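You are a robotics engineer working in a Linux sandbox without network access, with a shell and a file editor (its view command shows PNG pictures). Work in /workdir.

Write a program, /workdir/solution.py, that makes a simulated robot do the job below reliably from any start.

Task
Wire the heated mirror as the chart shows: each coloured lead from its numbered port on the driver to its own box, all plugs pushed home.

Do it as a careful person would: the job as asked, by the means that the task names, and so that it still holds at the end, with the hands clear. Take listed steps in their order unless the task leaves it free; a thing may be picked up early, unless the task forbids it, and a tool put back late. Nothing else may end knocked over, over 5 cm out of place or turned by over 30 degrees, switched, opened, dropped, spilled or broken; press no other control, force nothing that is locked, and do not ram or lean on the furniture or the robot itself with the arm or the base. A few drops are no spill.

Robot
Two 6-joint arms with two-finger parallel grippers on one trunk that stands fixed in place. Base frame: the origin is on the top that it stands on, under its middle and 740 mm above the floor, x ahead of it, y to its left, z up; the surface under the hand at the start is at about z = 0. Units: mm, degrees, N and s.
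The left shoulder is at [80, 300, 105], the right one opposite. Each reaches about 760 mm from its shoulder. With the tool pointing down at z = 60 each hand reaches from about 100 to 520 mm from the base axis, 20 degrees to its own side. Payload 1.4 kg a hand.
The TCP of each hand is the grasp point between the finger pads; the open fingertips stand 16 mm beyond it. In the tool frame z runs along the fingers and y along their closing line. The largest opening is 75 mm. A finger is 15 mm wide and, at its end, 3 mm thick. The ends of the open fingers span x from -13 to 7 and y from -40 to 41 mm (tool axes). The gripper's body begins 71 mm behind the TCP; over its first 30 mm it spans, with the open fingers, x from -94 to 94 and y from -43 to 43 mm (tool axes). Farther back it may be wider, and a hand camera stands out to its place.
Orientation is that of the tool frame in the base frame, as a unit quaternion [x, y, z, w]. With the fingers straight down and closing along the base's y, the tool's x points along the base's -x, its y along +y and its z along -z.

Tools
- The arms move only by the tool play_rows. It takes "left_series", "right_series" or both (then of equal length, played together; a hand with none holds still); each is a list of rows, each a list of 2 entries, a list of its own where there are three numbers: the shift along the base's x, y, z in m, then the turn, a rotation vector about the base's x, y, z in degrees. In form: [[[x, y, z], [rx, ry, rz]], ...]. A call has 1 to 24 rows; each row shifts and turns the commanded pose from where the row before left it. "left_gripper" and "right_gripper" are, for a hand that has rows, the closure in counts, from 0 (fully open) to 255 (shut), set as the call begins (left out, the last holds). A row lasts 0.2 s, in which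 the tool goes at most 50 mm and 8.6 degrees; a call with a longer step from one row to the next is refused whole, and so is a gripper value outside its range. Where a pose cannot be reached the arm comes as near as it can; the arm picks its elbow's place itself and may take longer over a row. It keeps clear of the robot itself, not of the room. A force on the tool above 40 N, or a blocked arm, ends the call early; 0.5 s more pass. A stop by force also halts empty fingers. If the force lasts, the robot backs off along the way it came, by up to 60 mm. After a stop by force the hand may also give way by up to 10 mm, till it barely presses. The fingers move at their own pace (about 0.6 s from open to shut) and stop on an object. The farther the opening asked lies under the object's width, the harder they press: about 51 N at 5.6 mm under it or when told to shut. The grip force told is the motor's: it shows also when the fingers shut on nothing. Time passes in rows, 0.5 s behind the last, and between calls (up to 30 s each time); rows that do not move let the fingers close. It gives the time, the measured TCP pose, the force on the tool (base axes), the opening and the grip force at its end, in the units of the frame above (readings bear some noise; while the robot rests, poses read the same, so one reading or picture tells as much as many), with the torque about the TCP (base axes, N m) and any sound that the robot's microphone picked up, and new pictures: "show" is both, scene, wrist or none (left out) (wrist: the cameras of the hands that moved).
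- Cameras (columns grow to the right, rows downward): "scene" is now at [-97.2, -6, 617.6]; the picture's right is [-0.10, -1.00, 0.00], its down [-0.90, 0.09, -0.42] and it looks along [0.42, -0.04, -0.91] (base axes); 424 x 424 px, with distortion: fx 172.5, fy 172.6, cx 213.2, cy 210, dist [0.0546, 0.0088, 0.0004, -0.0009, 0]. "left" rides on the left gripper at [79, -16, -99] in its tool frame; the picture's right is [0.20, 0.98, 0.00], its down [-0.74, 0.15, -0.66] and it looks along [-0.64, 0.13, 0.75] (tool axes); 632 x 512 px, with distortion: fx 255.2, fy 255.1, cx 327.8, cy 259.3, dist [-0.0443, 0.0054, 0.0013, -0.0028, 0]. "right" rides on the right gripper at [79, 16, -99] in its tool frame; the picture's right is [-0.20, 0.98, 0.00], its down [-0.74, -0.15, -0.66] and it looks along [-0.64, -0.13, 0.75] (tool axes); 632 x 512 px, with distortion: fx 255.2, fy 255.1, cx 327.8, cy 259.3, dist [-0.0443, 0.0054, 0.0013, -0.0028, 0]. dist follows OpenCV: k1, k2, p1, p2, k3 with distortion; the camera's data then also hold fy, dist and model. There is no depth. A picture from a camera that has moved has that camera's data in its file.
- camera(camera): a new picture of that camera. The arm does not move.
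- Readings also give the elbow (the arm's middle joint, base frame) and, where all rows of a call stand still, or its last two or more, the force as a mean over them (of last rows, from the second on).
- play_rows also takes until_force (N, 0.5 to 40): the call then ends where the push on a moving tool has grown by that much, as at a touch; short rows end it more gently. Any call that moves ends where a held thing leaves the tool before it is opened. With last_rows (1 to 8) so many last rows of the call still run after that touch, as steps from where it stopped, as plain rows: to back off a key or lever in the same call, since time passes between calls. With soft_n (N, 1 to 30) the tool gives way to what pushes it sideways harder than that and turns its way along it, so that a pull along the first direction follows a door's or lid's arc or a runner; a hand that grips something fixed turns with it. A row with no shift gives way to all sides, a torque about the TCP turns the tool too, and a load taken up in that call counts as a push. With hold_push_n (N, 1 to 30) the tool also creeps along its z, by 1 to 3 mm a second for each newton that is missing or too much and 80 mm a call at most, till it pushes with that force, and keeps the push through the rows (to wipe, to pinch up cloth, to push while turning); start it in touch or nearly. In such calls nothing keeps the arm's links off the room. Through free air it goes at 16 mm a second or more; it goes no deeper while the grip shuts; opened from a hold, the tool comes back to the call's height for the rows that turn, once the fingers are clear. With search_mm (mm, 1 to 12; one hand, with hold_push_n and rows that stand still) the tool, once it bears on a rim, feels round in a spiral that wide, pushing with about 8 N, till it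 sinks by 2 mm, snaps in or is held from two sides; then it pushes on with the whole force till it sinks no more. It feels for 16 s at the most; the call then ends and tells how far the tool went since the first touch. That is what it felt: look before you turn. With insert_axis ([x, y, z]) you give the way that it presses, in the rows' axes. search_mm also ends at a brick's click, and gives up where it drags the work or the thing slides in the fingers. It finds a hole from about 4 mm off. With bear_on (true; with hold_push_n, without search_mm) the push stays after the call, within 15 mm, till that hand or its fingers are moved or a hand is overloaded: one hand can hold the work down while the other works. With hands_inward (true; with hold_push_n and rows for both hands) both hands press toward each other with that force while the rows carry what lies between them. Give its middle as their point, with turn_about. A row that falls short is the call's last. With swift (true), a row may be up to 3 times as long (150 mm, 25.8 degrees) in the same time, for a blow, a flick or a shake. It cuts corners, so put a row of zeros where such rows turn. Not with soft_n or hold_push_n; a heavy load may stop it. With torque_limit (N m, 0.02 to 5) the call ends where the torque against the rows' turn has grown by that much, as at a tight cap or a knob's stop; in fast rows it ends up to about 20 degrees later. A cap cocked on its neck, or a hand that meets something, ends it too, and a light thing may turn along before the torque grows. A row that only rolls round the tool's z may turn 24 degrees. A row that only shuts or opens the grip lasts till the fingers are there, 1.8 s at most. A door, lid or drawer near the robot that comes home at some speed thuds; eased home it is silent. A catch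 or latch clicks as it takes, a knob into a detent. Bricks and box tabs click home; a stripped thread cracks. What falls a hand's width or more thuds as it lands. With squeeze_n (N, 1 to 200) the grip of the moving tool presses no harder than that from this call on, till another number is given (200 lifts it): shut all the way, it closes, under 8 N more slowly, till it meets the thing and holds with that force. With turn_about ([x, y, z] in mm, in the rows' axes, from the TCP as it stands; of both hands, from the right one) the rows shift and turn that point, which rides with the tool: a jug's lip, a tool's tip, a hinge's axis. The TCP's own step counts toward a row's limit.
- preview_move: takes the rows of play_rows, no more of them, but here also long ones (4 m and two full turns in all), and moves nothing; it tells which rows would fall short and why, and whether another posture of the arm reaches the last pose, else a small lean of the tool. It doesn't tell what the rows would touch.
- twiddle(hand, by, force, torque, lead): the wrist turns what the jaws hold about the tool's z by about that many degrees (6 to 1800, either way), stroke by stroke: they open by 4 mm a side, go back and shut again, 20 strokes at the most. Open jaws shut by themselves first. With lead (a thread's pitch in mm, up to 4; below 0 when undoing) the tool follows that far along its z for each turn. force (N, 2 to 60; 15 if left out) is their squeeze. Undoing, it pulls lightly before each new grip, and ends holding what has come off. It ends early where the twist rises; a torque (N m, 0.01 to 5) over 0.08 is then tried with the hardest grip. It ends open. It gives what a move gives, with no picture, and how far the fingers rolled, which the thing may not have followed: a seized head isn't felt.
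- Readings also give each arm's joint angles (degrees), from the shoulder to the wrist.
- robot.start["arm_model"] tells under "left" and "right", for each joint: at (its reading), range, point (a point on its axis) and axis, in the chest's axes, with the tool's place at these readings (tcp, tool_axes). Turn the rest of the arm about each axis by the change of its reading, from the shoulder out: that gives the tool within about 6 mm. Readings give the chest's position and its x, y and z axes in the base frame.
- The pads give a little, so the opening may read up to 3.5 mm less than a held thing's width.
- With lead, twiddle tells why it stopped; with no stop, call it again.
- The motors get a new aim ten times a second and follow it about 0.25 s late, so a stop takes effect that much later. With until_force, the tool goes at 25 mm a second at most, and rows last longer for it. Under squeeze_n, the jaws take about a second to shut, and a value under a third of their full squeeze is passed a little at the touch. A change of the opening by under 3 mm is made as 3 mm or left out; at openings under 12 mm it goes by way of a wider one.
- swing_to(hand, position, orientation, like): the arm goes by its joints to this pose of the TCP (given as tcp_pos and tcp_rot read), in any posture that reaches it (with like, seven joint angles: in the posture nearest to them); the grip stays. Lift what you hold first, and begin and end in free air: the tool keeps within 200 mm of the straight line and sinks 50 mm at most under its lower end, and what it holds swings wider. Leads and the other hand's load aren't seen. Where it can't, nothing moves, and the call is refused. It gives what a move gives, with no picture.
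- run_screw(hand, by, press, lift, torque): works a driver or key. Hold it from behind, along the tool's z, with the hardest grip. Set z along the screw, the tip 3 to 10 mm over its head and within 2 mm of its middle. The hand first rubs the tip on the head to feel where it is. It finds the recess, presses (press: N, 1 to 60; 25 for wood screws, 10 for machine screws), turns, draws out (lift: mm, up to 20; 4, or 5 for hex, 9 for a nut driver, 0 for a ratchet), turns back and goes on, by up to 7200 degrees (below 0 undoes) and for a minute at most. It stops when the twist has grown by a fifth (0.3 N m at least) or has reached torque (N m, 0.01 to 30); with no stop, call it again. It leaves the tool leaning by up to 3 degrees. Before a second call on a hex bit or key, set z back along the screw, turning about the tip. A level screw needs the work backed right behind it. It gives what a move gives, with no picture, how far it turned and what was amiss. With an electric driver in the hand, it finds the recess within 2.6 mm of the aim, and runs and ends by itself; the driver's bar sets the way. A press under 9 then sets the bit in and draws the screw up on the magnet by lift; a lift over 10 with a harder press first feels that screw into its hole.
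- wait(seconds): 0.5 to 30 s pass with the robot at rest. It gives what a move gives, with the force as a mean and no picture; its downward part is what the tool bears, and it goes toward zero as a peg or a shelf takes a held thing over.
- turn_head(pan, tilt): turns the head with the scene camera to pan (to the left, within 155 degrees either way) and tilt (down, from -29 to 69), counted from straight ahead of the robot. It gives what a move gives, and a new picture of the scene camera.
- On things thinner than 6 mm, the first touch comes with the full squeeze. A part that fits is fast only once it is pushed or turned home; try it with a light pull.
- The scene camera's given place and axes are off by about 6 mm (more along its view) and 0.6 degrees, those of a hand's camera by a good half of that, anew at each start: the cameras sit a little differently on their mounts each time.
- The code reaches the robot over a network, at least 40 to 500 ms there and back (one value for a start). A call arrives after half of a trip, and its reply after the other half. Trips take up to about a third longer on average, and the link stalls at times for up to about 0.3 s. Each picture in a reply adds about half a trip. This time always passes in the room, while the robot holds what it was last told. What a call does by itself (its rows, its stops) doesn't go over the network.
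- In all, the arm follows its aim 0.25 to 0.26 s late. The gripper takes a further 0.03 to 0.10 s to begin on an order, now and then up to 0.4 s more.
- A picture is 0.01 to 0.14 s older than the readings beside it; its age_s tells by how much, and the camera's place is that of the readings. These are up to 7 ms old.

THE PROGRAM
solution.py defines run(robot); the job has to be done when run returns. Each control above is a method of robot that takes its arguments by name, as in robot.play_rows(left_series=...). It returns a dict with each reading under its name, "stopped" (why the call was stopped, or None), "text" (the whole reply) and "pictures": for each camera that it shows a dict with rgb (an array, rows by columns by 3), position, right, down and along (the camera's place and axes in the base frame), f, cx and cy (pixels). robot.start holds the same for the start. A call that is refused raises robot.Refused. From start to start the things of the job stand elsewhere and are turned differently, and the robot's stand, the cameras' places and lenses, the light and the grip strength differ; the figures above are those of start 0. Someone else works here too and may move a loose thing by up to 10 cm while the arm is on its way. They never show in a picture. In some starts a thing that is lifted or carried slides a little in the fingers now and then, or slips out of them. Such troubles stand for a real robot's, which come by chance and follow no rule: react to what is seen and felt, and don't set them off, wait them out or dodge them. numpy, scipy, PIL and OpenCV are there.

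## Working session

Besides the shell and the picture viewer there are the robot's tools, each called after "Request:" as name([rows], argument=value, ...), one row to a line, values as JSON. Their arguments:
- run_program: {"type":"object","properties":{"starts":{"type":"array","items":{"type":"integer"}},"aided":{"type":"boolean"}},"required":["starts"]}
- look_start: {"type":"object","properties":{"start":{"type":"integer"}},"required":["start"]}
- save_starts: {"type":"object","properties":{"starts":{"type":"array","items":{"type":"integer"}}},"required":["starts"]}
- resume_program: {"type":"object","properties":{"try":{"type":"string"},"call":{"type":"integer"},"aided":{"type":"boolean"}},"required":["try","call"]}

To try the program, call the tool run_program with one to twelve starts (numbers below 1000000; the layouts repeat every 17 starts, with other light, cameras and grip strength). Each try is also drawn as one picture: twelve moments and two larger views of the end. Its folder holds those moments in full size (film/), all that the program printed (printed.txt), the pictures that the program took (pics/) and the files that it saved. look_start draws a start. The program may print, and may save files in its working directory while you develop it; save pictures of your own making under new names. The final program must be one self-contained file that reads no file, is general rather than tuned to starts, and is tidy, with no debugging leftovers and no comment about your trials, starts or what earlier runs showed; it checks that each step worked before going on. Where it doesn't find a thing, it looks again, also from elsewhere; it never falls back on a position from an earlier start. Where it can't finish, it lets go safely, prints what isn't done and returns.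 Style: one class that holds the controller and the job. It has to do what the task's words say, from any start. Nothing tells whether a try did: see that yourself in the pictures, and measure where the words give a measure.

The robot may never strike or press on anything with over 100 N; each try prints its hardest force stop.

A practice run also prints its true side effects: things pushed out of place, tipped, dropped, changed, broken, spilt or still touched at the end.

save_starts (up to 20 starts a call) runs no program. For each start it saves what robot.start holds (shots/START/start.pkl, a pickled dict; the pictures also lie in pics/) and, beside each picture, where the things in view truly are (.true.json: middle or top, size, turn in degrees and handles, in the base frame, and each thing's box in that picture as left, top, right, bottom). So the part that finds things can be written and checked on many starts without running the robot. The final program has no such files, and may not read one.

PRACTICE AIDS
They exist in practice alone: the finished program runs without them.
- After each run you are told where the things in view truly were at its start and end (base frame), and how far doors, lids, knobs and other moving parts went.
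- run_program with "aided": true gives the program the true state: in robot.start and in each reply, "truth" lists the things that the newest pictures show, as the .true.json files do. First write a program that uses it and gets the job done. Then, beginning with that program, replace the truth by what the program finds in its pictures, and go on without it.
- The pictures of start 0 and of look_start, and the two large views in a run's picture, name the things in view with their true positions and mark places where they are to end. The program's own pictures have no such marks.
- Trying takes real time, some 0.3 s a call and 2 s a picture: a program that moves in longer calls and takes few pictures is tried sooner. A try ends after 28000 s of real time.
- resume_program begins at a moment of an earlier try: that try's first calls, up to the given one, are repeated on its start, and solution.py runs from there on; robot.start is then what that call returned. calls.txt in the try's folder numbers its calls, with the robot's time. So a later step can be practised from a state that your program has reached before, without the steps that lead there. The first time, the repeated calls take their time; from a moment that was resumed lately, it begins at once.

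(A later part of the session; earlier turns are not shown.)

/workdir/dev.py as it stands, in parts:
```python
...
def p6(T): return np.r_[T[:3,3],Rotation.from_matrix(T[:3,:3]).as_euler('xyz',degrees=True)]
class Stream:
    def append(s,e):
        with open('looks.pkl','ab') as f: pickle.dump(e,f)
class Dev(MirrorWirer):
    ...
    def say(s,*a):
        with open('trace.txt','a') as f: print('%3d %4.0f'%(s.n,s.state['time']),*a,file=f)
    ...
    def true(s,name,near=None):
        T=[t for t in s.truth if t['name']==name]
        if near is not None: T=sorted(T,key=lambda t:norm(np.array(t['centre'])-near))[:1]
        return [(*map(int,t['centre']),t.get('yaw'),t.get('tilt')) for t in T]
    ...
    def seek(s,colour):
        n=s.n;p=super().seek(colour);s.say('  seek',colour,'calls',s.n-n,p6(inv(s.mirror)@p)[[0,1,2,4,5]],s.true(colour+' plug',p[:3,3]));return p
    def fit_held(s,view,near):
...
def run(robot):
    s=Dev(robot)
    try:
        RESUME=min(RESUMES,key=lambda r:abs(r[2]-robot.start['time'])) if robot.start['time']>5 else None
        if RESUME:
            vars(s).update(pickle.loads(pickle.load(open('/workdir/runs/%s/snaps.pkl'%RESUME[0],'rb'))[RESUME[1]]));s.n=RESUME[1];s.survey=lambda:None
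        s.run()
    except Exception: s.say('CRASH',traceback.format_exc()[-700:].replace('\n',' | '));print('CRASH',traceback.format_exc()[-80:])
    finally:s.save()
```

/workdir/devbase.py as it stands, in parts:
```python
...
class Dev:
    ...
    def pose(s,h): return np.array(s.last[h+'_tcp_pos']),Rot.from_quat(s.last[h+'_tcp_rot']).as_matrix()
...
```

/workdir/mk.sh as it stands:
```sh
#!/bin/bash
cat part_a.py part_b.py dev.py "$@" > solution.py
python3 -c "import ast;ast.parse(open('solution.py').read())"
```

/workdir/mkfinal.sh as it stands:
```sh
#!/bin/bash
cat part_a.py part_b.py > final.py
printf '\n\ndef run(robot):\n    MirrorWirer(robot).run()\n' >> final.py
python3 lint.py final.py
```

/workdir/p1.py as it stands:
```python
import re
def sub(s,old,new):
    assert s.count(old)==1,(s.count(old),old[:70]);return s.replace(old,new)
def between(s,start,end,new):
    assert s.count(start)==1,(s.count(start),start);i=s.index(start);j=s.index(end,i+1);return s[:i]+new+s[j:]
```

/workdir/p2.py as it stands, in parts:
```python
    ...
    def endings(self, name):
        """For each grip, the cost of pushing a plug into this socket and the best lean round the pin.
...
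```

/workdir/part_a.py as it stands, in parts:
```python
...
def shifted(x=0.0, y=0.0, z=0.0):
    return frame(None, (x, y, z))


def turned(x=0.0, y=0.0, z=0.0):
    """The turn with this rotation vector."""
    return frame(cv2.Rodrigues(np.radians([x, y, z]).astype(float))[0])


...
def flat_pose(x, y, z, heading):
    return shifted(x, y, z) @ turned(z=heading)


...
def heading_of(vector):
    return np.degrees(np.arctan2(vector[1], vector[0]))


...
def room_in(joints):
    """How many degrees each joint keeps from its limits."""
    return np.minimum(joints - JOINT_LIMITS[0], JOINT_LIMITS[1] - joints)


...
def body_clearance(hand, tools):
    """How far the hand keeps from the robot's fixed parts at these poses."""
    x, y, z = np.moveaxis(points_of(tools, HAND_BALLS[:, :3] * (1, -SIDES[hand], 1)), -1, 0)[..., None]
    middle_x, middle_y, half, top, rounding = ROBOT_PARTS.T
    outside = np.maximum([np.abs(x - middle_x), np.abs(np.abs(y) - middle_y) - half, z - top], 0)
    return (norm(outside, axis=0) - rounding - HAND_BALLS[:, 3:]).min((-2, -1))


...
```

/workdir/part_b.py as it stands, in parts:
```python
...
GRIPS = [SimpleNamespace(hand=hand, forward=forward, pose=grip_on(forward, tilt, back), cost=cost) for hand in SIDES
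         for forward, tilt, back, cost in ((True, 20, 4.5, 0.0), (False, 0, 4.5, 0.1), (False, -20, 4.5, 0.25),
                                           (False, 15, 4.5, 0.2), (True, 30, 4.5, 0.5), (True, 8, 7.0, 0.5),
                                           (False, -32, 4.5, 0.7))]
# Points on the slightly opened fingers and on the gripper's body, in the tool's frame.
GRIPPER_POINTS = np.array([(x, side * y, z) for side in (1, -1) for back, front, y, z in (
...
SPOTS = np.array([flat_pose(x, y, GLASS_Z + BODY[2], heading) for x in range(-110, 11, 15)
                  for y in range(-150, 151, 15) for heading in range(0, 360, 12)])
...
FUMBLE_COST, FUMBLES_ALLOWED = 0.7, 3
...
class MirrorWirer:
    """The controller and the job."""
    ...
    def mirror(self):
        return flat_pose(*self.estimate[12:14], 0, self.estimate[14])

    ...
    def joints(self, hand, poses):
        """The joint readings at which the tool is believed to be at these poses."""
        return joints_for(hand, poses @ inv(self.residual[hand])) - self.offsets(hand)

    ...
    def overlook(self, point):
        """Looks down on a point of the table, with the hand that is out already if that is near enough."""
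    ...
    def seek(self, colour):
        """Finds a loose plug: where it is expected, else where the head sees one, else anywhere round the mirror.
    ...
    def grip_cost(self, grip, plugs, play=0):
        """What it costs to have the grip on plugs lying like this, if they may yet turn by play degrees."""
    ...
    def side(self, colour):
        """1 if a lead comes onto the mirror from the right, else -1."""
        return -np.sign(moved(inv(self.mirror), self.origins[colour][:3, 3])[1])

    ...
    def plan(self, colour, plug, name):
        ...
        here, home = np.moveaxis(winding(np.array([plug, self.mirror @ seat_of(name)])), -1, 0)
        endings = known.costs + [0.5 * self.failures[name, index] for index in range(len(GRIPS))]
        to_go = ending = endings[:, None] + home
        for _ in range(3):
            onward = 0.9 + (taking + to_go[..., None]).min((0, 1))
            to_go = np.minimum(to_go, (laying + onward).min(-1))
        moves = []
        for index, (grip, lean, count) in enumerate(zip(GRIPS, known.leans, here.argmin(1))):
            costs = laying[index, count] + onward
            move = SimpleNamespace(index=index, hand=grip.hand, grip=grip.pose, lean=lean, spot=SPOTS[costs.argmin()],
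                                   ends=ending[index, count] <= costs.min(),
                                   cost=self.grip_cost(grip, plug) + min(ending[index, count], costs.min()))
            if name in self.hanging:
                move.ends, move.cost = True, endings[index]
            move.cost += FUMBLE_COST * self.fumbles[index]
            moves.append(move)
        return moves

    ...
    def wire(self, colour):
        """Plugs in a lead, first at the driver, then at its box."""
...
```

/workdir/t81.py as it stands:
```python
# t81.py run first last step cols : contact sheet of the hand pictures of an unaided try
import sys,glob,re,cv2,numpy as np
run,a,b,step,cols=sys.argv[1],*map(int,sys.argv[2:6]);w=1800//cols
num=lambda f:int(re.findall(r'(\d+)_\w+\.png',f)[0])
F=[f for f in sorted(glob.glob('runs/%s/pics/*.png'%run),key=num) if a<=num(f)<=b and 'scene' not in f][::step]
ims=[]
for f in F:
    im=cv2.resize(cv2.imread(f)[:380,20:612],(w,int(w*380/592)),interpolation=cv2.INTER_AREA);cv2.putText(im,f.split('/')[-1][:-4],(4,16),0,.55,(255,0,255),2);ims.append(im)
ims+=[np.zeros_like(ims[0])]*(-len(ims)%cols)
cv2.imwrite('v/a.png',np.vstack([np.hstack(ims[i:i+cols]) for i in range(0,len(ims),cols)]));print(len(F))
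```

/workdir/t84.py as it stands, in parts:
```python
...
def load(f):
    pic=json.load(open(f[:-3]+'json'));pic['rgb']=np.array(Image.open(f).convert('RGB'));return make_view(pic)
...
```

View /workdir/v/b.png

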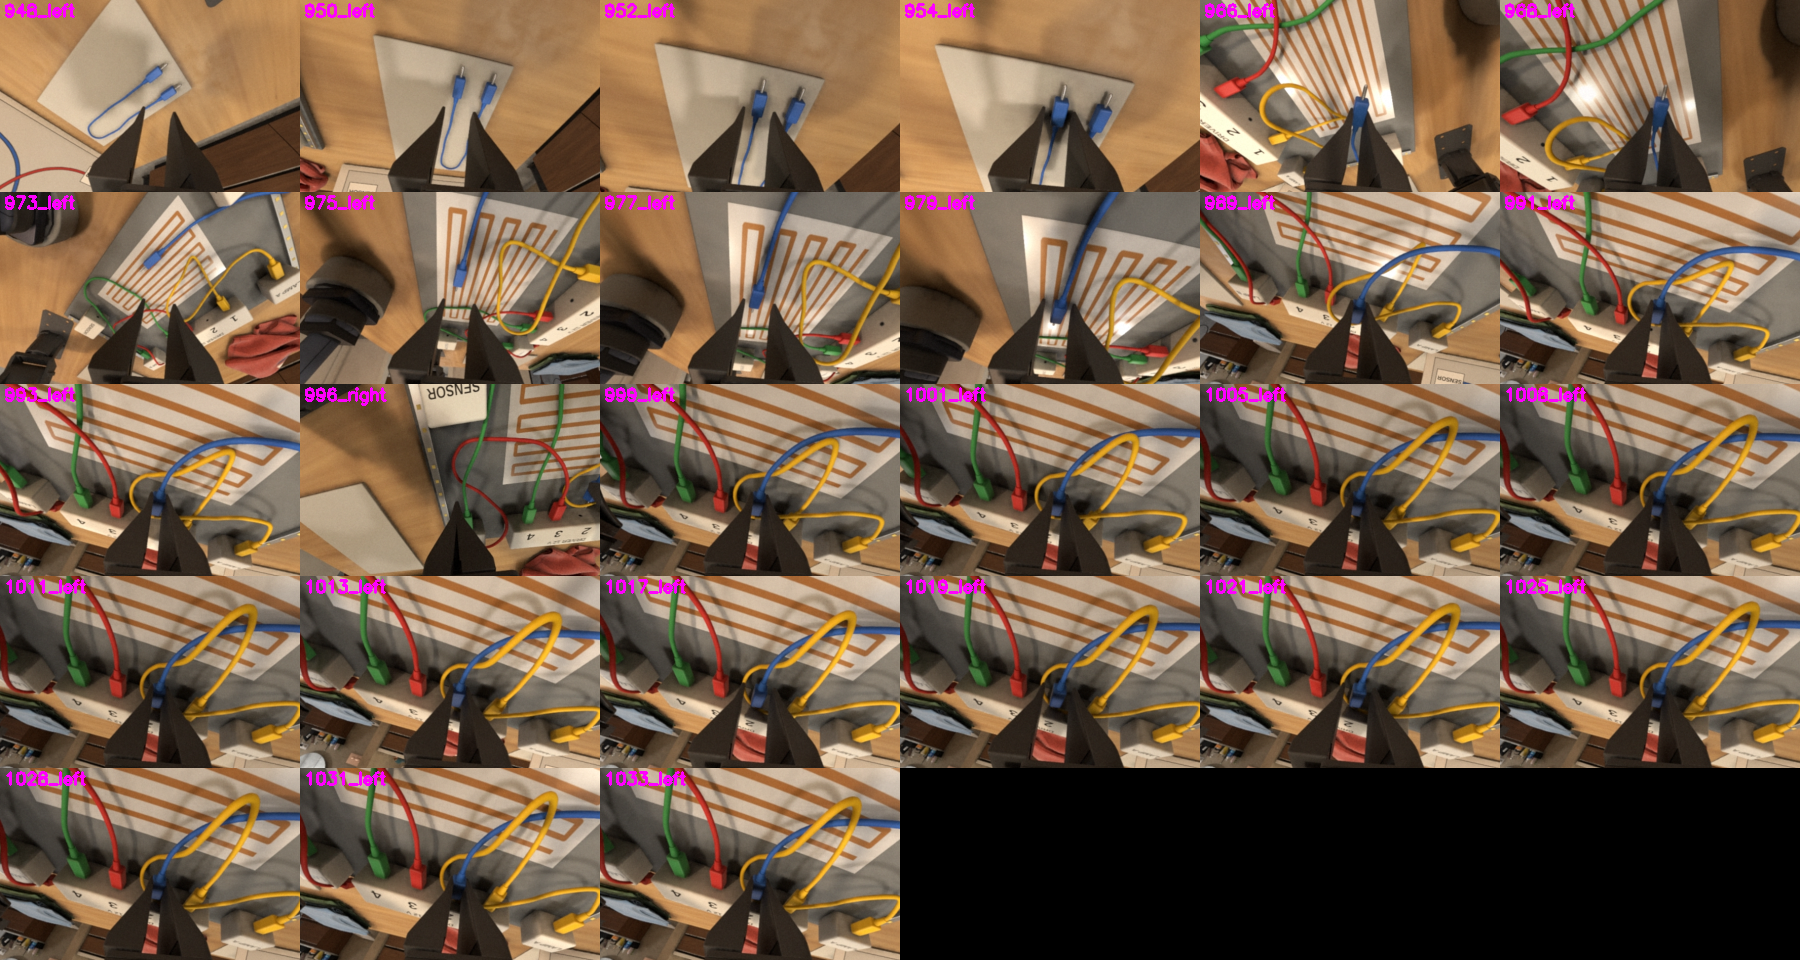

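View /workdir/v/a.png

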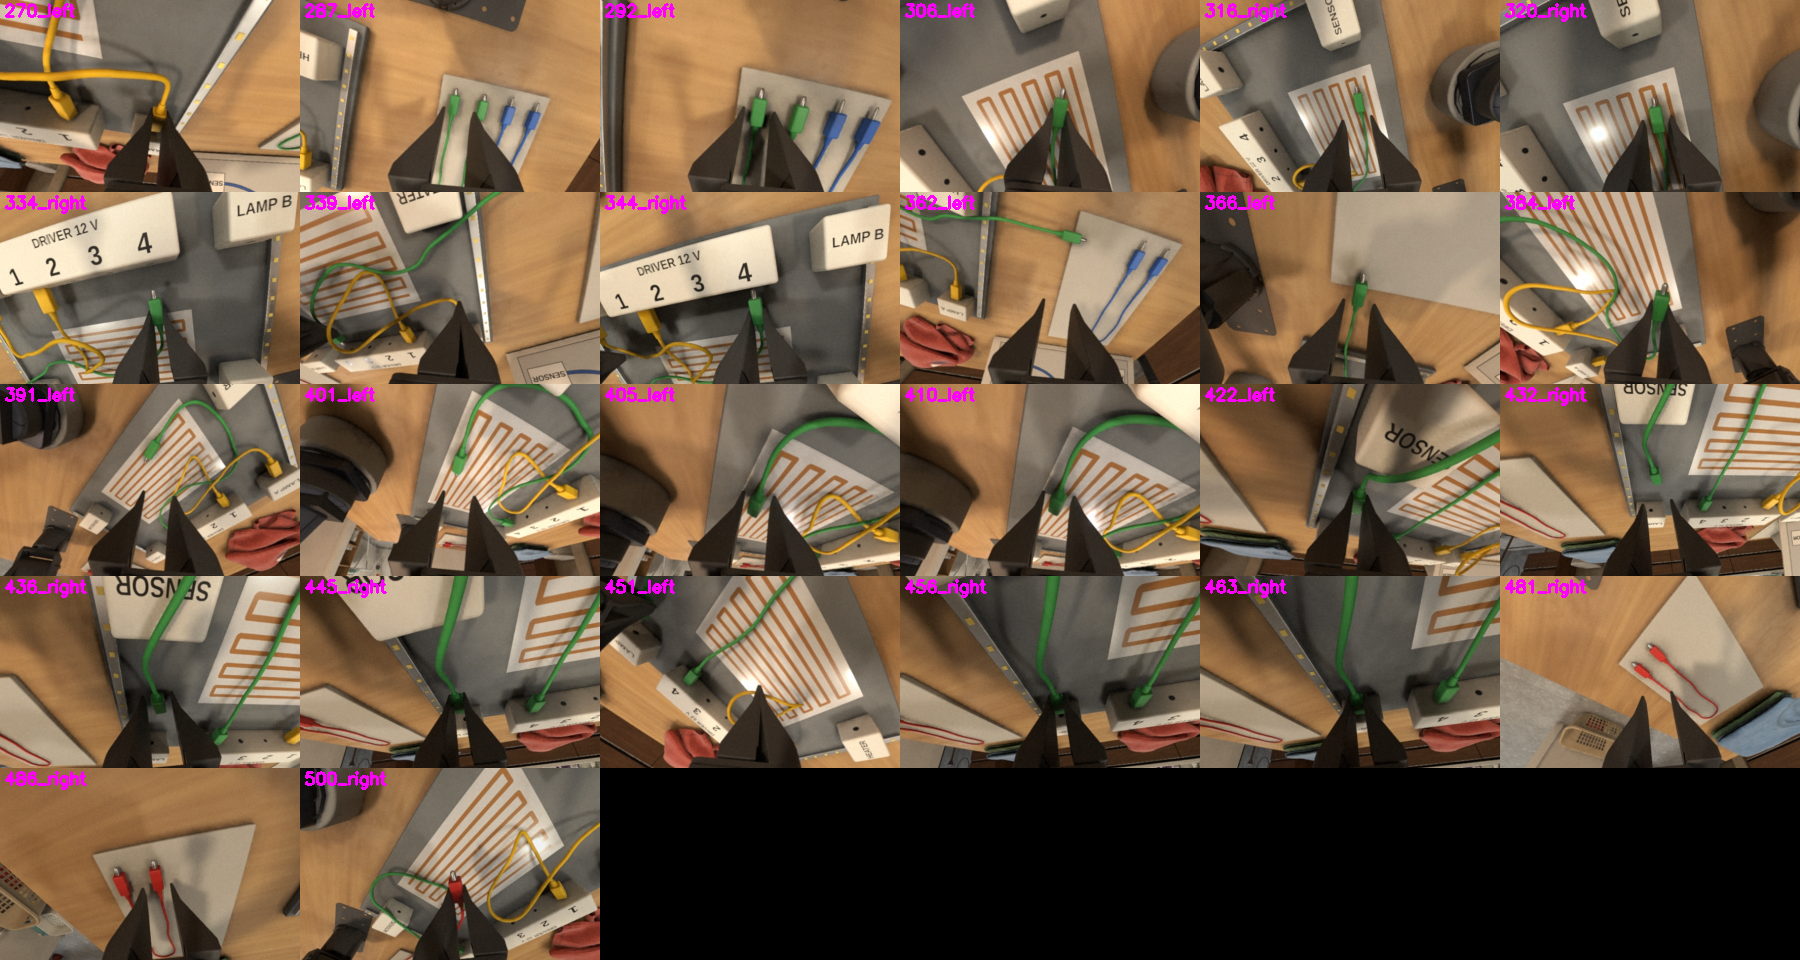

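```bash
cd /workdir; cat > t89.py <<'E'
# last overlook pictures of tries: how the cords lie at the end
import sys,glob,re,cv2,numpy as np
num=lambda f:int(re.findall(r'(\d+)_\w+\.png',f)[0])
ims=[];w=300
for d in [d for p in sys.argv[1:] for d in sorted(glob.glob('runs/'+p))]:
    F=[f for f in sorted(glob.glob(d+'/pics/*.png'),key=num) if 'scene' not in f]
    f=F[-4]
    im=cv2.resize(cv2.imread(f)[:380,20:612],(w,int(w*380/592)),interpolation=cv2.INTER_AREA);st=int(d.split('start')[1]);cv2.putText(im,'%d L%d'%(st,st%17),(4,16),0,.55,(255,0,255),2);ims.append(im)
ims+=[np.zeros_like(ims[0])]*(-len(ims)%6)
cv2.imwrite('v/a.png',np.vstack([np.hstack(ims[i:i+6]) for i in range(0,len(ims),6)]))
E
python3 t89.py '043_*' '044_*' '045_*'; cp v/a.png v/b.png; python3 t81.py 045_start227 60 272 2 6
```

```text
23
```

View /workdir/v/b.png

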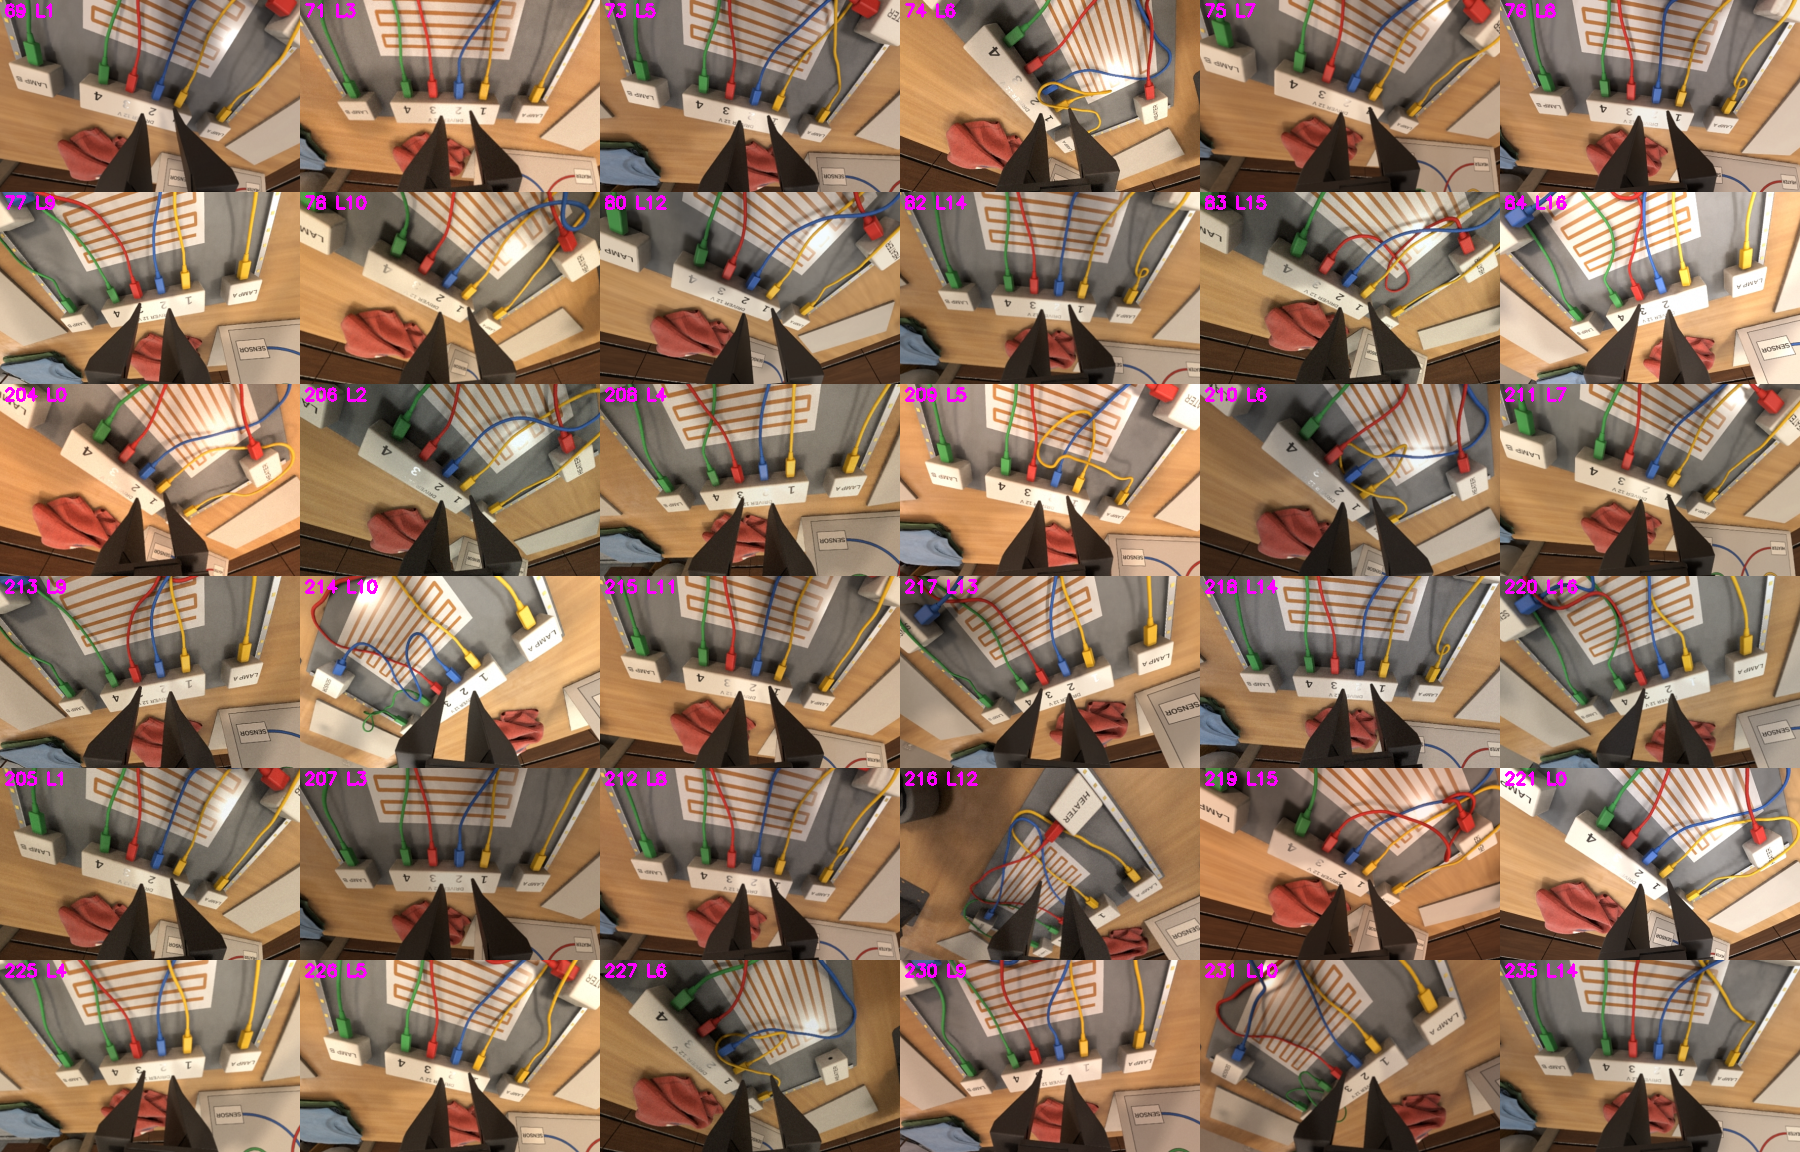

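View /workdir/v/a.png

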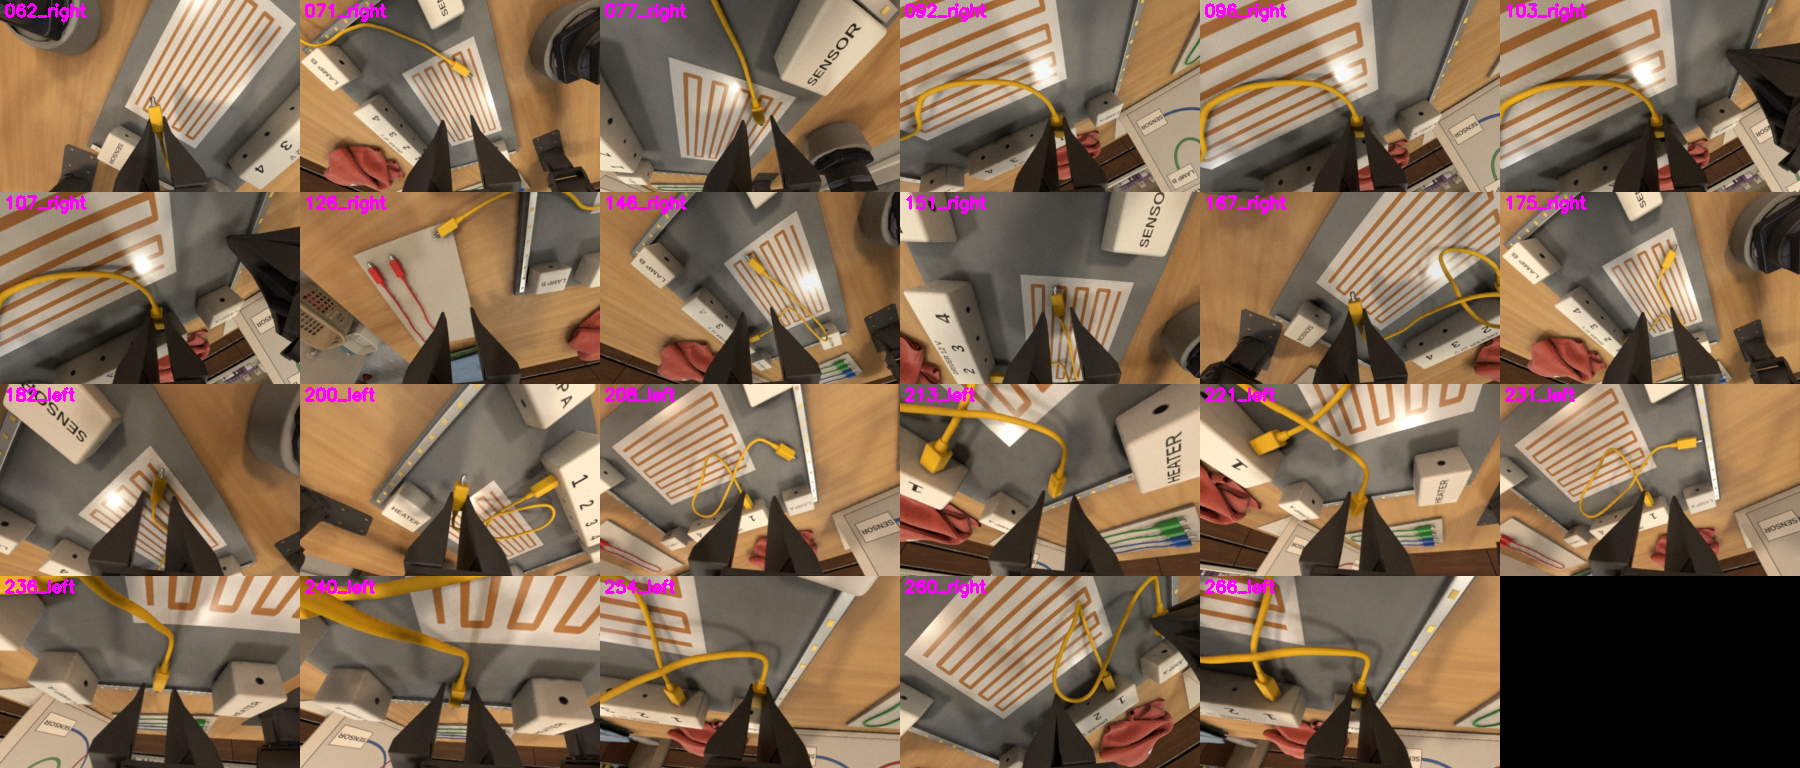

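```bash
cd /workdir; for r in 043_start74 043_start78 043_start83; do echo $r; grep -E "ADVANCE|plan |LAY|INSERT|SEATED" runs/$r/trace.txt | sed -E 's/\[[^]]*inf[^]]*\]//; s/mirror.*//' | grep -v ADVANCE | awk '!s[$3 $4 $5 $NF $(NF-1)]++' | cut -c1-150 | head -44; done
```

```text
043_start74
 34   61  plan yellow 1 from [  28.  -329.5 -176.1]  9 [-80. -60. 132.]
 42   78 LAY yellow right 9 [-80. -60. 132.]
 57   98  plan yellow 1 from [-69.2 -72.8 125.3]  7 END lean 20
 59  104  plan yellow 1 from [-69.3 -73.4 124.9]  11 END lean 30
 64  114 INSERT yellow right 7 1 lean 20 
 92  150 SEATED 1 [238.9  -9.6 -10.9]
102  169  plan yellow LAMP A from [   2.7 -314.7  -73.3]  0 [ -80.  -60. -168.]
104  175    towplan right len 100 cost 1.2 [ -18.3 -217.2    4.    89.5] [-20.  30.  90.]
119  196  plan yellow LAMP A from [-22.9 -68.1 -77.1]  8 [-80. -60. 144.]
121  203  plan yellow LAMP A from [-23.4 -68.6 -75.6]  9 [-80. -60. 132.]
128  213 LAY yellow right 8 [-80. -60. 144.]
147  236  plan yellow LAMP A from [ -92.5  -59.2 -140.9]  1 [ 10. 150.  36.]
151  255  plan yellow LAMP A from [ -92.3  -59.  -141.4]  3 [ 10. 150.  48.]
162  269 LAY yellow left 1 [ 10. 150.  36.]
183  295  plan yellow LAMP A from [ -7.  169.3  81.5]  0 END lean 0
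196  317 INSERT yellow left 0 LAMP A lean 0 
225  356 SEATED LAMP A [237.6  -9.4 -10.5]
237  374  plan green 4 from [ -94.9  337.1 -168.8]  2 [ -80.  -60. -120.]
245  390 LAY green left 2 [ -80.  -60. -120.]
264  418  plan green 4 from [-81.4 -53.  -95.7]  9 END lean 0
266  425  plan green 4 from [-81.3 -52.8 -96.4]  8 END lean -10
271  435 INSERT green right 9 4 lean 0 
302  474 SEATED 4 [237.   -9.2 -10.4]
313  496  plan green LAMP B from [-93.9 308.2 100.8]  1 [  -5. -150. -132.]
321  517 LAY green left 1 [  -5. -150. -132.]
341  547  plan green LAMP B from [-14.1 -98.8 -46. ]  12 END lean 0
372  598 SEATED LAMP B [237.8 -10.5 -10.4]
386  616  plan red 3 from [  34.6 -408.2 -174.6]  8 [-80. -75. 144.]
388  623  plan red 3 from [  34.8 -407.4 -175.4]  9 [-95. -60. 132.]
394  634 LAY red right 8 [-80. -75. 144.]
411  655  plan red 3 from [-80.5 -74.9 137.7]  7 END lean 0
418  672 INSERT red right 7 3 lean 0 
448  708 SEATED 3 [237.7 -10.1 -10.5]
467  726  plan red HEATER from [  13.1 -395.1  -73.5]  7 [-95. -15. 120.]
475  744 LAY red right 7 [-95. -15. 120.]
495  767  plan red HEATER from [-97.8 -15.8  93.1]  3 END lean 20
499  785  plan red HEATER from [-97.3 -15.6  92.2]  1 END lean 0
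504  795 INSERT red left 3 HEATER lean 20 
528  828 SEATED HEATER [236.6  -9.3 -10.4]
544  848  plan blue 2 from [-112.3  420.7 -167.4]  1 [ -50.  -15. -120.]
552  866 LAY blue left 1 [ -50.  -15. -120.]
569  887  plan blue 2 from [-41.9  -4.7 -98.3]  0 END lean -20
571  894  plan blue 2 from [-41.9  -5.9 -97. ]  8 END lean 10
576  904 INSERT blue left 0 2 lean -20 
043_start78
 32   63  plan yellow 1 from [ -68.2 -298.7 -176.5]  9 [-35.  45. 120.]
 46   83 LAY yellow right 9 [-35.  45. 120.]
 62  103  plan yellow 1 from [-30.3  41.3 102.8]  2 END lean 0
 71  129 INSERT yellow left 2 1 lean 0 
103  168 SEATED 1 [236.6  -0.8   5.6]
113  190  plan yellow LAMP A from [ -73.7 -304.9  -89.1]  9 [-95. -60. 120.]
115  199  plan yellow LAMP A from [ -73.5 -304.5  -88.6]  10 [-65. -60. 132.]
127  212 LAY yellow right 9 [-95. -60. 120.]
147  237  plan yellow LAMP A from [-112.1  -46.9  135.8]  7 [ 10. 150. -12.]
154  256 LAY yellow right 7 [ 10. 150. -12.]
175  288  plan yellow LAMP A from [ 23.1 151.4   2.8]  0 END lean 0
243  382 SEATED LAMP A [236.4   1.1   6. ]
257  401  plan green 4 from [  10.2  329.4 -178.3]  2 [ -80.    0. -132.]
265  418 LAY green left 2 [ -80.    0. -132.]
281  439  plan green 4 from [ -77.4   -0.5 -125.3]  0 END lean -20
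283  447  plan green 4 from [ -77.7    0.  -125. ]  4 END lean -30
288  457 INSERT green left 0 4 lean -20 
313  488 SEATED 4 [236.6   0.5   5.9]
323  507  plan green LAMP B from [-33.2 323.8  81.2]  0 [  10. -150.  -12.]
325  514    towplan left len 100 cost 3.2 [-38.2 223.9   4.  -90.1] [   0. -170.  -90.]
346  552  plan green LAMP B from [-20.2 -40.6  98.9]  1 [ -80.    0. -144.]
350  570  plan green LAMP B from [-20.1 -40.6 100.8]  7 END lean 0
357  581 LAY green left 1 [ -80.    0. -144.]
374  603  plan green LAMP B from [-80.4   2.1 170.5]  8 [  10. -150.  -36.]
378  621  plan green LAMP B from [-80.4   1.9 169.6]  9 [  10. -150.  -24.]
383  631 LAY green right 8 [  10. -150.  -36.]
409  675 LAY green right 7 [  10. -150.  -12.]
433  718 LAY green right 7 [  10. -150.  -60.]
454  759 LAY green right 12 [10.  0. 12.]
482  797 INSERT green right 7 LAMP B lean 0 
509  833 SEATED LAMP B [237.8   1.7   5.9]
544  856  plan red 3 from [ -69.  -389.3 -178.2]  8 [-80.  30. 180.]
552  874 LAY red right 8 [-80.  30. 180.]
570  895  plan red 3 from [-80.6  30.5 131.8]  7 END lean 10
572  903  plan red 3 from [-80.2  30.9 134.4]  2 END lean -20
577  913 INSERT red right 7 3 lean 10 
610  954 SEATED 3 [237.4   2.5   5.7]
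643  975  plan red HEATER from [ -31.  -327.8 -103.9]  8 [-50. -60. 120.]
645  984  plan red HEATER from [ -26.8 -328.  -101.6]  10 [-65. -60. 132.]
651  995 LAY red right 8 [-50. -60. 120.]
669 1018  plan red HEATER from [-52.  -62.1  95.9]  11 END lean -30
676 1036 INSERT red right 11 HEATER lean -30 
702 1065 SEATED HEATER [236.7   2.5   5.6]
717 1086  plan blue 2 from [  -1.6  412.2 -176.9]  1 [ -80.    0. -144.]
043_start83
 65  117  plan yellow 1 from [ -64.3 -312.4  156.5]  8 [-65. -60. 120.]
 73  133 LAY yellow right 8 [-65. -60. 120.]
 88  151  plan yellow 1 from [-66.1 -59.1 119.2]  7 END lean 20
 95  167 INSERT yellow right 7 1 lean 20 
123  202 SEATED 1 [286.5  30.5   1. ]
133  220  plan yellow LAMP A from [ -87.  -303.7  -97.1]  9 [-95. -60. 120.]
135  228  plan yellow LAMP A from [ -87.8 -302.7  -97.3]  8 [-50. -45. 120.]
162  262  plan yellow LAMP A from [-112.   -47.7  134.9]  7 [ 10. 150.  36.]
169  280 LAY yellow right 7 [ 10. 150.  36.]
187  308  plan yellow LAMP A from [  9.1 150.4  35.1]  0 END lean 0
194  326 INSERT yellow left 0 LAMP A lean 0 
221  362 SEATED LAMP A [287.6  31.8   1. ]
233  379  plan red 3 from [ -99.3 -392.3  157.8]  9 [-65. -60. 120.]
241  394 LAY red right 9 [-65. -60. 120.]
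257  413  plan red 3 from [-64.6 -63.  105.1]  7 END lean 0
264  429 INSERT red right 7 3 lean 0 
288  457 SEATED 3 [287.8  32.1   1. ]
309  476  plan red HEATER from [-116.1 -382.7  -99.3]  12 [-95. -60. 108.]
311  484  plan red HEATER from [-114.8 -381.8  -99.4]  0 [ -80.  -60. -168.]
313  493    towplan right len 110 cost 1.0 [ -86.7 -276.6    4.    65. ] [-40.  50.  90.]
330  516  plan red HEATER from [ -39.2  -68.2 -104.3]  8 [-80. -45. 132.]
332  524  plan red HEATER from [ -39.4  -68.4 -104.1]  10 [-80. -60. 132.]
339  535 LAY red right 8 [-80. -45. 132.]
357  557  plan red HEATER from [-79.2 -45.7 164.5]  1 END lean 0
361  574  plan red HEATER from [-79.2 -45.8 164.9]  3 END lean 20
366  584 LAY red left 1 [-95. -60. 108.]
387  615 INSERT red left 3 HEATER lean 20 
420  657 SEATED HEATER [287.8  29.8   1. ]
433  675  plan green 4 from [-109.6  427.4  155.5]  1 [  10. -105. -120.]
435  683  plan green 4 from [-106.3  427.1  158.9]  3 [  -5.  -90. -156.]
441  693 LAY green left 1 [  10. -105. -120.]
463  724  plan green 4 from [  11.2 -104.  -108.3]  0 END lean -20
472  752 INSERT green left 0 4 lean -20 
504  794 SEATED 4 [288.6  29.3   1.3]
513  811  plan green LAMP B from [-51.8 287.9 103.9]  1 [ -65.    0. -120.]
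515  820  plan green LAMP B from [-48.4 284.4 103.1]  3 [ -80.  -15. -132.]
521  830 LAY green left 1 [ -65.    0. -120.]
541  854  plan green LAMP B from [-65.5   0.6 -96.4]  0 [  10. -150.  -12.]
543  861  plan green LAMP B from [-65.7   0.8 -98. ]  8 [  10. -150.  -36.]
548  871 LAY green left 0 [  10. -150.  -12.]
566  898  plan green LAMP B from [  10.2 -148.4  -15.2]  7 END lean 0
575  917 INSERT green right 7 LAMP B lean 0 
602  951 SEATED LAMP B [288.8  29.3   1.2]
616  968  plan blue 2 from [-78.2 505.4 157. ]  1 [ -50.   15. -132.]
```

```bash
cd /workdir; export OMP_NUM_THREADS=1; cat > t90.py <<'E'
exec(open('part_a.py').read()+open('part_b.py').read())
np.set_printoptions(precision=0,suppress=True,linewidth=200)
class R: start={}
for M,P in (((238.9,-9.6,-10.9),(2.7,-314.7,-73.3)),((236.6,0.5,5.9),(-33.2,323.8,81.2)),((287.8,32.1,1),(-114.8,-381.8,-99.4)),((236.6,-.8,5.6),(-73.7,-304.9,-89.1))):
    s=MirrorWirer(R);s.estimate[12:]=M;plug=s.mirror@flat_pose(P[0],P[1],12,P[2]);print(plug[:3,3],heading_of(plug[:,0]))
    for g in GRIPS:
        if (g.hand=='left')!=(P[1]>0): continue
        t=plug@g.pose;j=s.joints(g.hand,t);print('  ',g.hand,g.forward,j,'room %.0f body %.0f'%(room_in(j).min(),body_clearance(g.hand,t)))
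E
python3 t90.py; grep -l "NOTE TOW" runs/04[0-3]*/trace.txt | tr '\n' ' '; grep -h -A1 "NOTE TOW" runs/04[0-3]*/trace.txt | grep TOW
```

```text
[ 182. -319.   12.] -84.19999999999999
   right True [  3. -34. 151.  62. -20. -87.] room 19 body -9
   right False [ 13. -33. 151.  62.   0.  82.] room 19 body -12
   right False [ 38. -19. 151.  60. -17.  56.] room 19 body -9
   right False [ -9. -31. 149.  66.  14. 106.] room 12 body -10
   right True [  19.  -29.  150.   66.  -29. -105.] room 13 body -10
   right True [-13. -33. 150.  60.  -8. -71.] room 20 body -9
   right False [ 47.  -6. 149.  59. -23.  44.] room 21 body -9
[170. 319.  12.] 87.10000000000001
   left True [ -4. -37. 152.  65.  20.  91.] room 18 body -18
   left False [-15. -36. 152.  64.  -0. -78.] room 18 body -21
   left False [-40. -20. 151.  61.  16. -51.] room 19 body -20
   left False [  10.  -35.  151.   67.  -15. -104.] room 14 body -22
   left True [-20. -31. 151.  69.  29. 110.] room 8 body -21
   left True [ 15. -36. 151.  62.   8.  72.] room 19 body -20
   left False [-49.  -6. 149.  61.  22. -39.] room 21 body -17
[ 180. -352.   12.] -98.4
   right True [-12. -32. 150.  61. -20. -87.] room 20 body -3
   right False [ -2. -31. 150.  61.   0.  84.] room 20 body -6
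   right False [ 22. -18. 150.  59. -17.  58.] room 20 body -2
   right False [-24. -29. 148.  65.  14. 106.] room 12 body -3
   right True [   3.  -28.  150.   65.  -29. -103.] room 15 body -3
   right True [-28. -30. 149.  59.  -8. -71.] room 21 body -2
   right False [ 31.  -5. 148.  59. -24.  46.] room 22 body -3
[ 193. -311.   12.] -83.5
   right True [  6. -30. 149.  61. -20. -90.] room 21 body 3
   right False [ 16. -29. 150.  60.   0.  81.] room 20 body -0
   right False [ 38. -16. 149.  58. -17.  57.] room 21 body 2
   right False [ -5. -28. 148.  64.  15. 102.] room 16 body -0
   right True [  20.  -25.  148.   65.  -29. -106.] room 12 body 0
   right True [ -9. -30. 149.  59.  -8. -74.] room 21 body 2
   right False [ 47.  -3. 147.  59. -24.  45.] room 23 body 3
runs/040_start67/trace.txt runs/043_start74/trace.txt runs/043_start77/trace.txt runs/043_start78/trace.txt runs/043_start83/trace.txt runs/043_start84/trace.txt 395  647 NOTE TOW yellow [-54.6 -75.5 155.9]
102  169 NOTE TOW yellow [   2.7 -314.7  -73.3]
588 1070 NOTE TOW red [-220.2 -998.1 -169.9]
597 1090 NOTE TOW red [-215.8 -998.9 -179.3]
606 1110 NOTE TOW red [-220.2 -996.8 -170.2]
615 1130 NOTE TOW red [-219.2 -996.4 -167.4]
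624 1150 NOTE TOW red [-221.2 -999.2  179.1]
323  507 NOTE TOW green [-33.2 323.8  81.2]
311  484 NOTE TOW red [-114.8 -381.9  -99.4]
706 1059 NOTE TOW red [-11.5 -49.2  52.8]
746 1145 NOTE TOW red [-17.5 -34.5  78. ]
```

```bash
cd /workdir; export OMP_NUM_THREADS=1; cp part_a.py part_a_v2a.py; cp part_b.py part_b_v2a.py; cat > p31.py <<'E'
from p1 import sub, between
s=open('part_b_v2a.py').read()
s=sub(s,'''# Points on the slightly opened''','''# A hand takes a lying plug from straight above or, where something is too near, leaning to a side.
STANCES = np.array([np.eye(4), shifted(z=2) @ turned(x=20), shifted(z=2) @ turned(x=-20)])
STANCE_COSTS = (0.0, 2.0, 2.0)
# Points on the slightly opened''')
s=between(s,'''            costs = laying[index, count] + onward
''','''            move.cost += FUMBLE_COST''','''            costs = laying[index, count] + onward
            stances = self.grip_cost(grip, plug @ STANCES) + STANCE_COSTS
            ends = stances.argmin() == 0 and ending[index, count] <= costs.min()
            move = SimpleNamespace(index=index, hand=grip.hand, grip=STANCES[stances.argmin()] @ grip.pose, lean=lean,
                                   spot=SPOTS[costs.argmin()], ends=ends,
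                                   cost=stances.min() + (ending[index, count] if ends else costs.min()))
            if name in self.hanging:
                move.grip, move.ends, move.cost = grip.pose, True, endings[index]
''')
open('part_b.py','w').write(s)
E
python3 p31.py; ./mkfinal.sh
cat > t90.py <<'E'
exec(open('part_a.py').read()+open('part_b.py').read())
np.set_printoptions(precision=1,suppress=True,linewidth=200)
class R: start={}
for M,P in (((238.9,-9.6,-10.9),(2.7,-314.7,-73.3)),((236.6,0.5,5.9),(-33.2,323.8,81.2)),((287.8,32.1,1),(-114.8,-381.8,-99.4)),((236.6,-.8,5.6),(-73.7,-304.9,-89.1))):
    s=MirrorWirer(R);s.estimate[12:]=M;plug=s.mirror@flat_pose(P[0],P[1],12,P[2]);print(plug[:3,3],heading_of(plug[:,0]))
    for g in GRIPS:
        if (g.hand=='left')!=(P[1]>0): continue
        t=plug@STANCES@g.pose;j=s.joints(g.hand,t);print('  ',g.hand,g.forward,'room',room_in(j).min(1),'body',body_clearance(g.hand,t),'hover',body_clearance(g.hand,shifted(z=60)@t),s.grip_cost(g,plug@STANCES))
E
python3 t90.py
python3 - <<'E'
from p1 import sub
s=open('dev.py').read()
s=sub(s,"""n=s.n;p=super().seek(colour);s.say('  seek',colour,'calls',s.n-n,p6(inv(s.mirror)@p)[[0,1,2,4,5]],s.true(colour+' plug',p[:3,3]));return p""",
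"""n=s.n;f=super().seek(colour);s.say('  seek',colour,'calls',s.n-n,*((p6(inv(s.mirror)@f.pose)[[0,1,2,4,5]],s.true(colour+' plug',f.pose[:3,3])) if f else ('NONE',s.true(colour+' plug'))));return f
    def hover(s,colour,expected,move,sight):
        b=s.perch;r=super().hover(colour,expected,move,sight)
        if s.perch is not b: s.say('NOTE PERCH',s.perch.place,'%.1f'%s.perch.ground)
        if abs(move.grip[1,2])>.1: s.say('NOTE ASKEW')
        return r
    def cord_end(s,colour):
        p=super().cord_end(colour);s.say('NOTE CORD END',p6(inv(s.mirror)@p)[[0,1,5]]);return p""")
open('dev.py','w').write(s)
import pickle
for r in ('043_start74','043_start78'): print(r,sorted(pickle.load(open('runs/%s/snaps.pkl'%r,'rb'))))
E
grep -n "ADVANCE" runs/043_start74/trace.txt | head -5; ls e*.py | tail -3; cat $(ls -t e*.py | head -1) | head -20
```

```text
unused top ['run']
unused methods ['__init__']
unused attrs set()
unused fields []
unknown self. set()
[ 182.  -319.1   12. ] -84.19999999999999
   right True room [19.4  9.7 18.5] body [ -9.1 -27.7  17.6] hover [ -8.1 -27.7  18.4] [inf inf 0.3]
   right False room [18.9  9.2 19.1] body [-12.2 -31.9  16.2] hover [-10.  -31.9  18.1] [inf inf 0.5]
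   right False room [19.2 10.4 20.9] body [ -9.1 -29.2  14.9] hover [ -6.9 -29.2  14.9] [inf inf 0.7]
   right False room [12.3 -2.4 16.1] body [-10.1 -30.1  19.5] hover [ -6.1 -30.1  20.4] [inf inf 0.4]
   right True room [13.4 -0.3 16.3] body [ -9.5 -29.2  17.1] hover [ -6.3 -29.2  17.8] [inf inf 0.8]
   right True room [20.1 10.2 20. ] body [ -9.1 -29.4  18.4] hover [ -6.7 -29.4  18.4] [inf inf 0.8]
   right False room [21.1 13.7 21. ] body [ -8.8 -26.8  11.6] hover [ -8.  -26.8  12.8] [inf inf 1.2]
[170.3 319.2  12. ] 87.10000000000001
   left True room [18.3 17.5  9.8] body [-17.9   6.8 -35.2] hover [-16.6   6.8 -35.2] [inf 0.7 inf]
   left False room [17.8 18.7  9.2] body [-21.    6.7 -39. ] hover [-18.3   7.9 -39. ] [inf 0.8 inf]
   left False room [18.6 20.4 10.8] body [-19.8   5.1 -40.2] hover [-17.1   5.1 -40.2] [inf  1. inf]
   left False room [14.2 15.9 -1.6] body [-21.8   8.2 -42.3] hover [-16.7   9.7 -42.3] [inf 0.9 inf]
   left True room [  8.4  15.  -12.5] body [-21.4   6.3 -41.5] hover [-16.2   6.3 -41.5] [inf 1.2 inf]
   left True room [18.6 19.2  9.9] body [-19.8   6.9 -40.4] hover [-16.9   6.9 -40.4] [inf 1.2 inf]
   left False room [20.8 20.5 14.3] body [-17.2   3.2 -33.8] hover [-16.2   3.2 -33.8] [inf 1.6 inf]
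[ 179.7 -351.6   12. ] -98.4
   right True room [20.2  9.7 19. ] body [ -2.9 -21.6  23.9] hover [ -2.  -21.6  25.2] [inf inf  0.]
   right False room [19.7  9.3 19.3] body [ -6.  -25.8  22.5] hover [ -4.  -25.8  24.7] [inf inf 0.2]
   right False room [19.8 10.5 21.1] body [ -2.4 -22.4  21.3] hover [ -0.4 -22.4  21.3] [inf inf 0.4]
   right False room [12.1 -1.3 16.2] body [ -3.3 -23.3  26.2] hover [  0.3 -23.3  27.1] [inf inf 0.2]
   right True room [15.2  4.3 16.8] body [ -2.7 -22.6  22.9] hover [ -0.8 -22.6  24.7] [inf inf 0.6]
   right True room [20.9 10.5 20.3] body [ -2.4 -22.6  25.2] hover [ -0.3 -22.6  25.2] [inf inf 0.5]
   right False room [21.6 13.8 21.2] body [ -2.7 -21.   19.2] hover [ -2.  -21.   19.2] [inf inf 0.9]
[ 193.  -311.4   12. ] -83.5
   right True room [21.  10.2 18.5] body [  2.9 -15.5  28.4] hover [  3.7 -15.5  28.4] [1.  inf 0.1]
   right False room [20.5  9.7 19.5] body [ -0.3 -19.7  28. ] hover [  1.5 -19.7  29.5] [inf inf 0.1]
   right False room [21.3 11.7 20.9] body [  1.9 -18.5  26.5] hover [  3.7 -18.5  26.5] [1.2 inf 0.2]
   right False room [15.7  5.8 16.7] body [ -0.2 -21.5  29.9] hover [  3.2 -21.5  30.8] [inf inf 0.2]
   right True room [12.3 -0.2 16.2] body [  0.1 -21.1  27.9] hover [  3.5 -21.1  27.9] [inf inf inf]
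   right True room [21.4 10.4 20. ] body [  1.9 -18.7  28.5] hover [  3.8 -18.7  28.5] [1.4 inf 0.5]
   right False room [23.4 15.5 20.6] body [  3.3 -14.6  22.1] hover [  4.  -14.6  24.5] [inf inf inf]
043_start74 [23, 55, 95, 117, 145, 181, 228, 260, 305, 337, 375, 409, 451, 493, 531, 567, 609, 662, 683, 797]
043_start78 [23, 60, 106, 145, 171, 246, 279, 316, 341, 372, 400, 422, 443, 445, 467, 513, 568, 613, 667, 705, 742, 785, 826, 914]
11: 23   52 ADVANCE yellow 1
30: 55   92 ADVANCE yellow 1
62: 95  157 ADVANCE yellow LAMP A
73:117  194 ADVANCE yellow LAMP A
92:145  232 ADVANCE yellow LAMP A
e8.py
e9.py
ev.py
RESUMES=[('040_start42',701,1244.3),('039_start44',1104,1475),('039_start40',904,1273)]
```

```bash
cd /workdir; cat > e30.py <<'E'
RESUMES=[('043_start74',95,157),('043_start78',316,492)]
def _work(s):
    s.wire('yellow' if s.state['time']<300 else 'green');s.overlook(s.mirror[:3,3])
Dev.work=_work
E
./mk.sh e30.py
```

```text
(no output)
```

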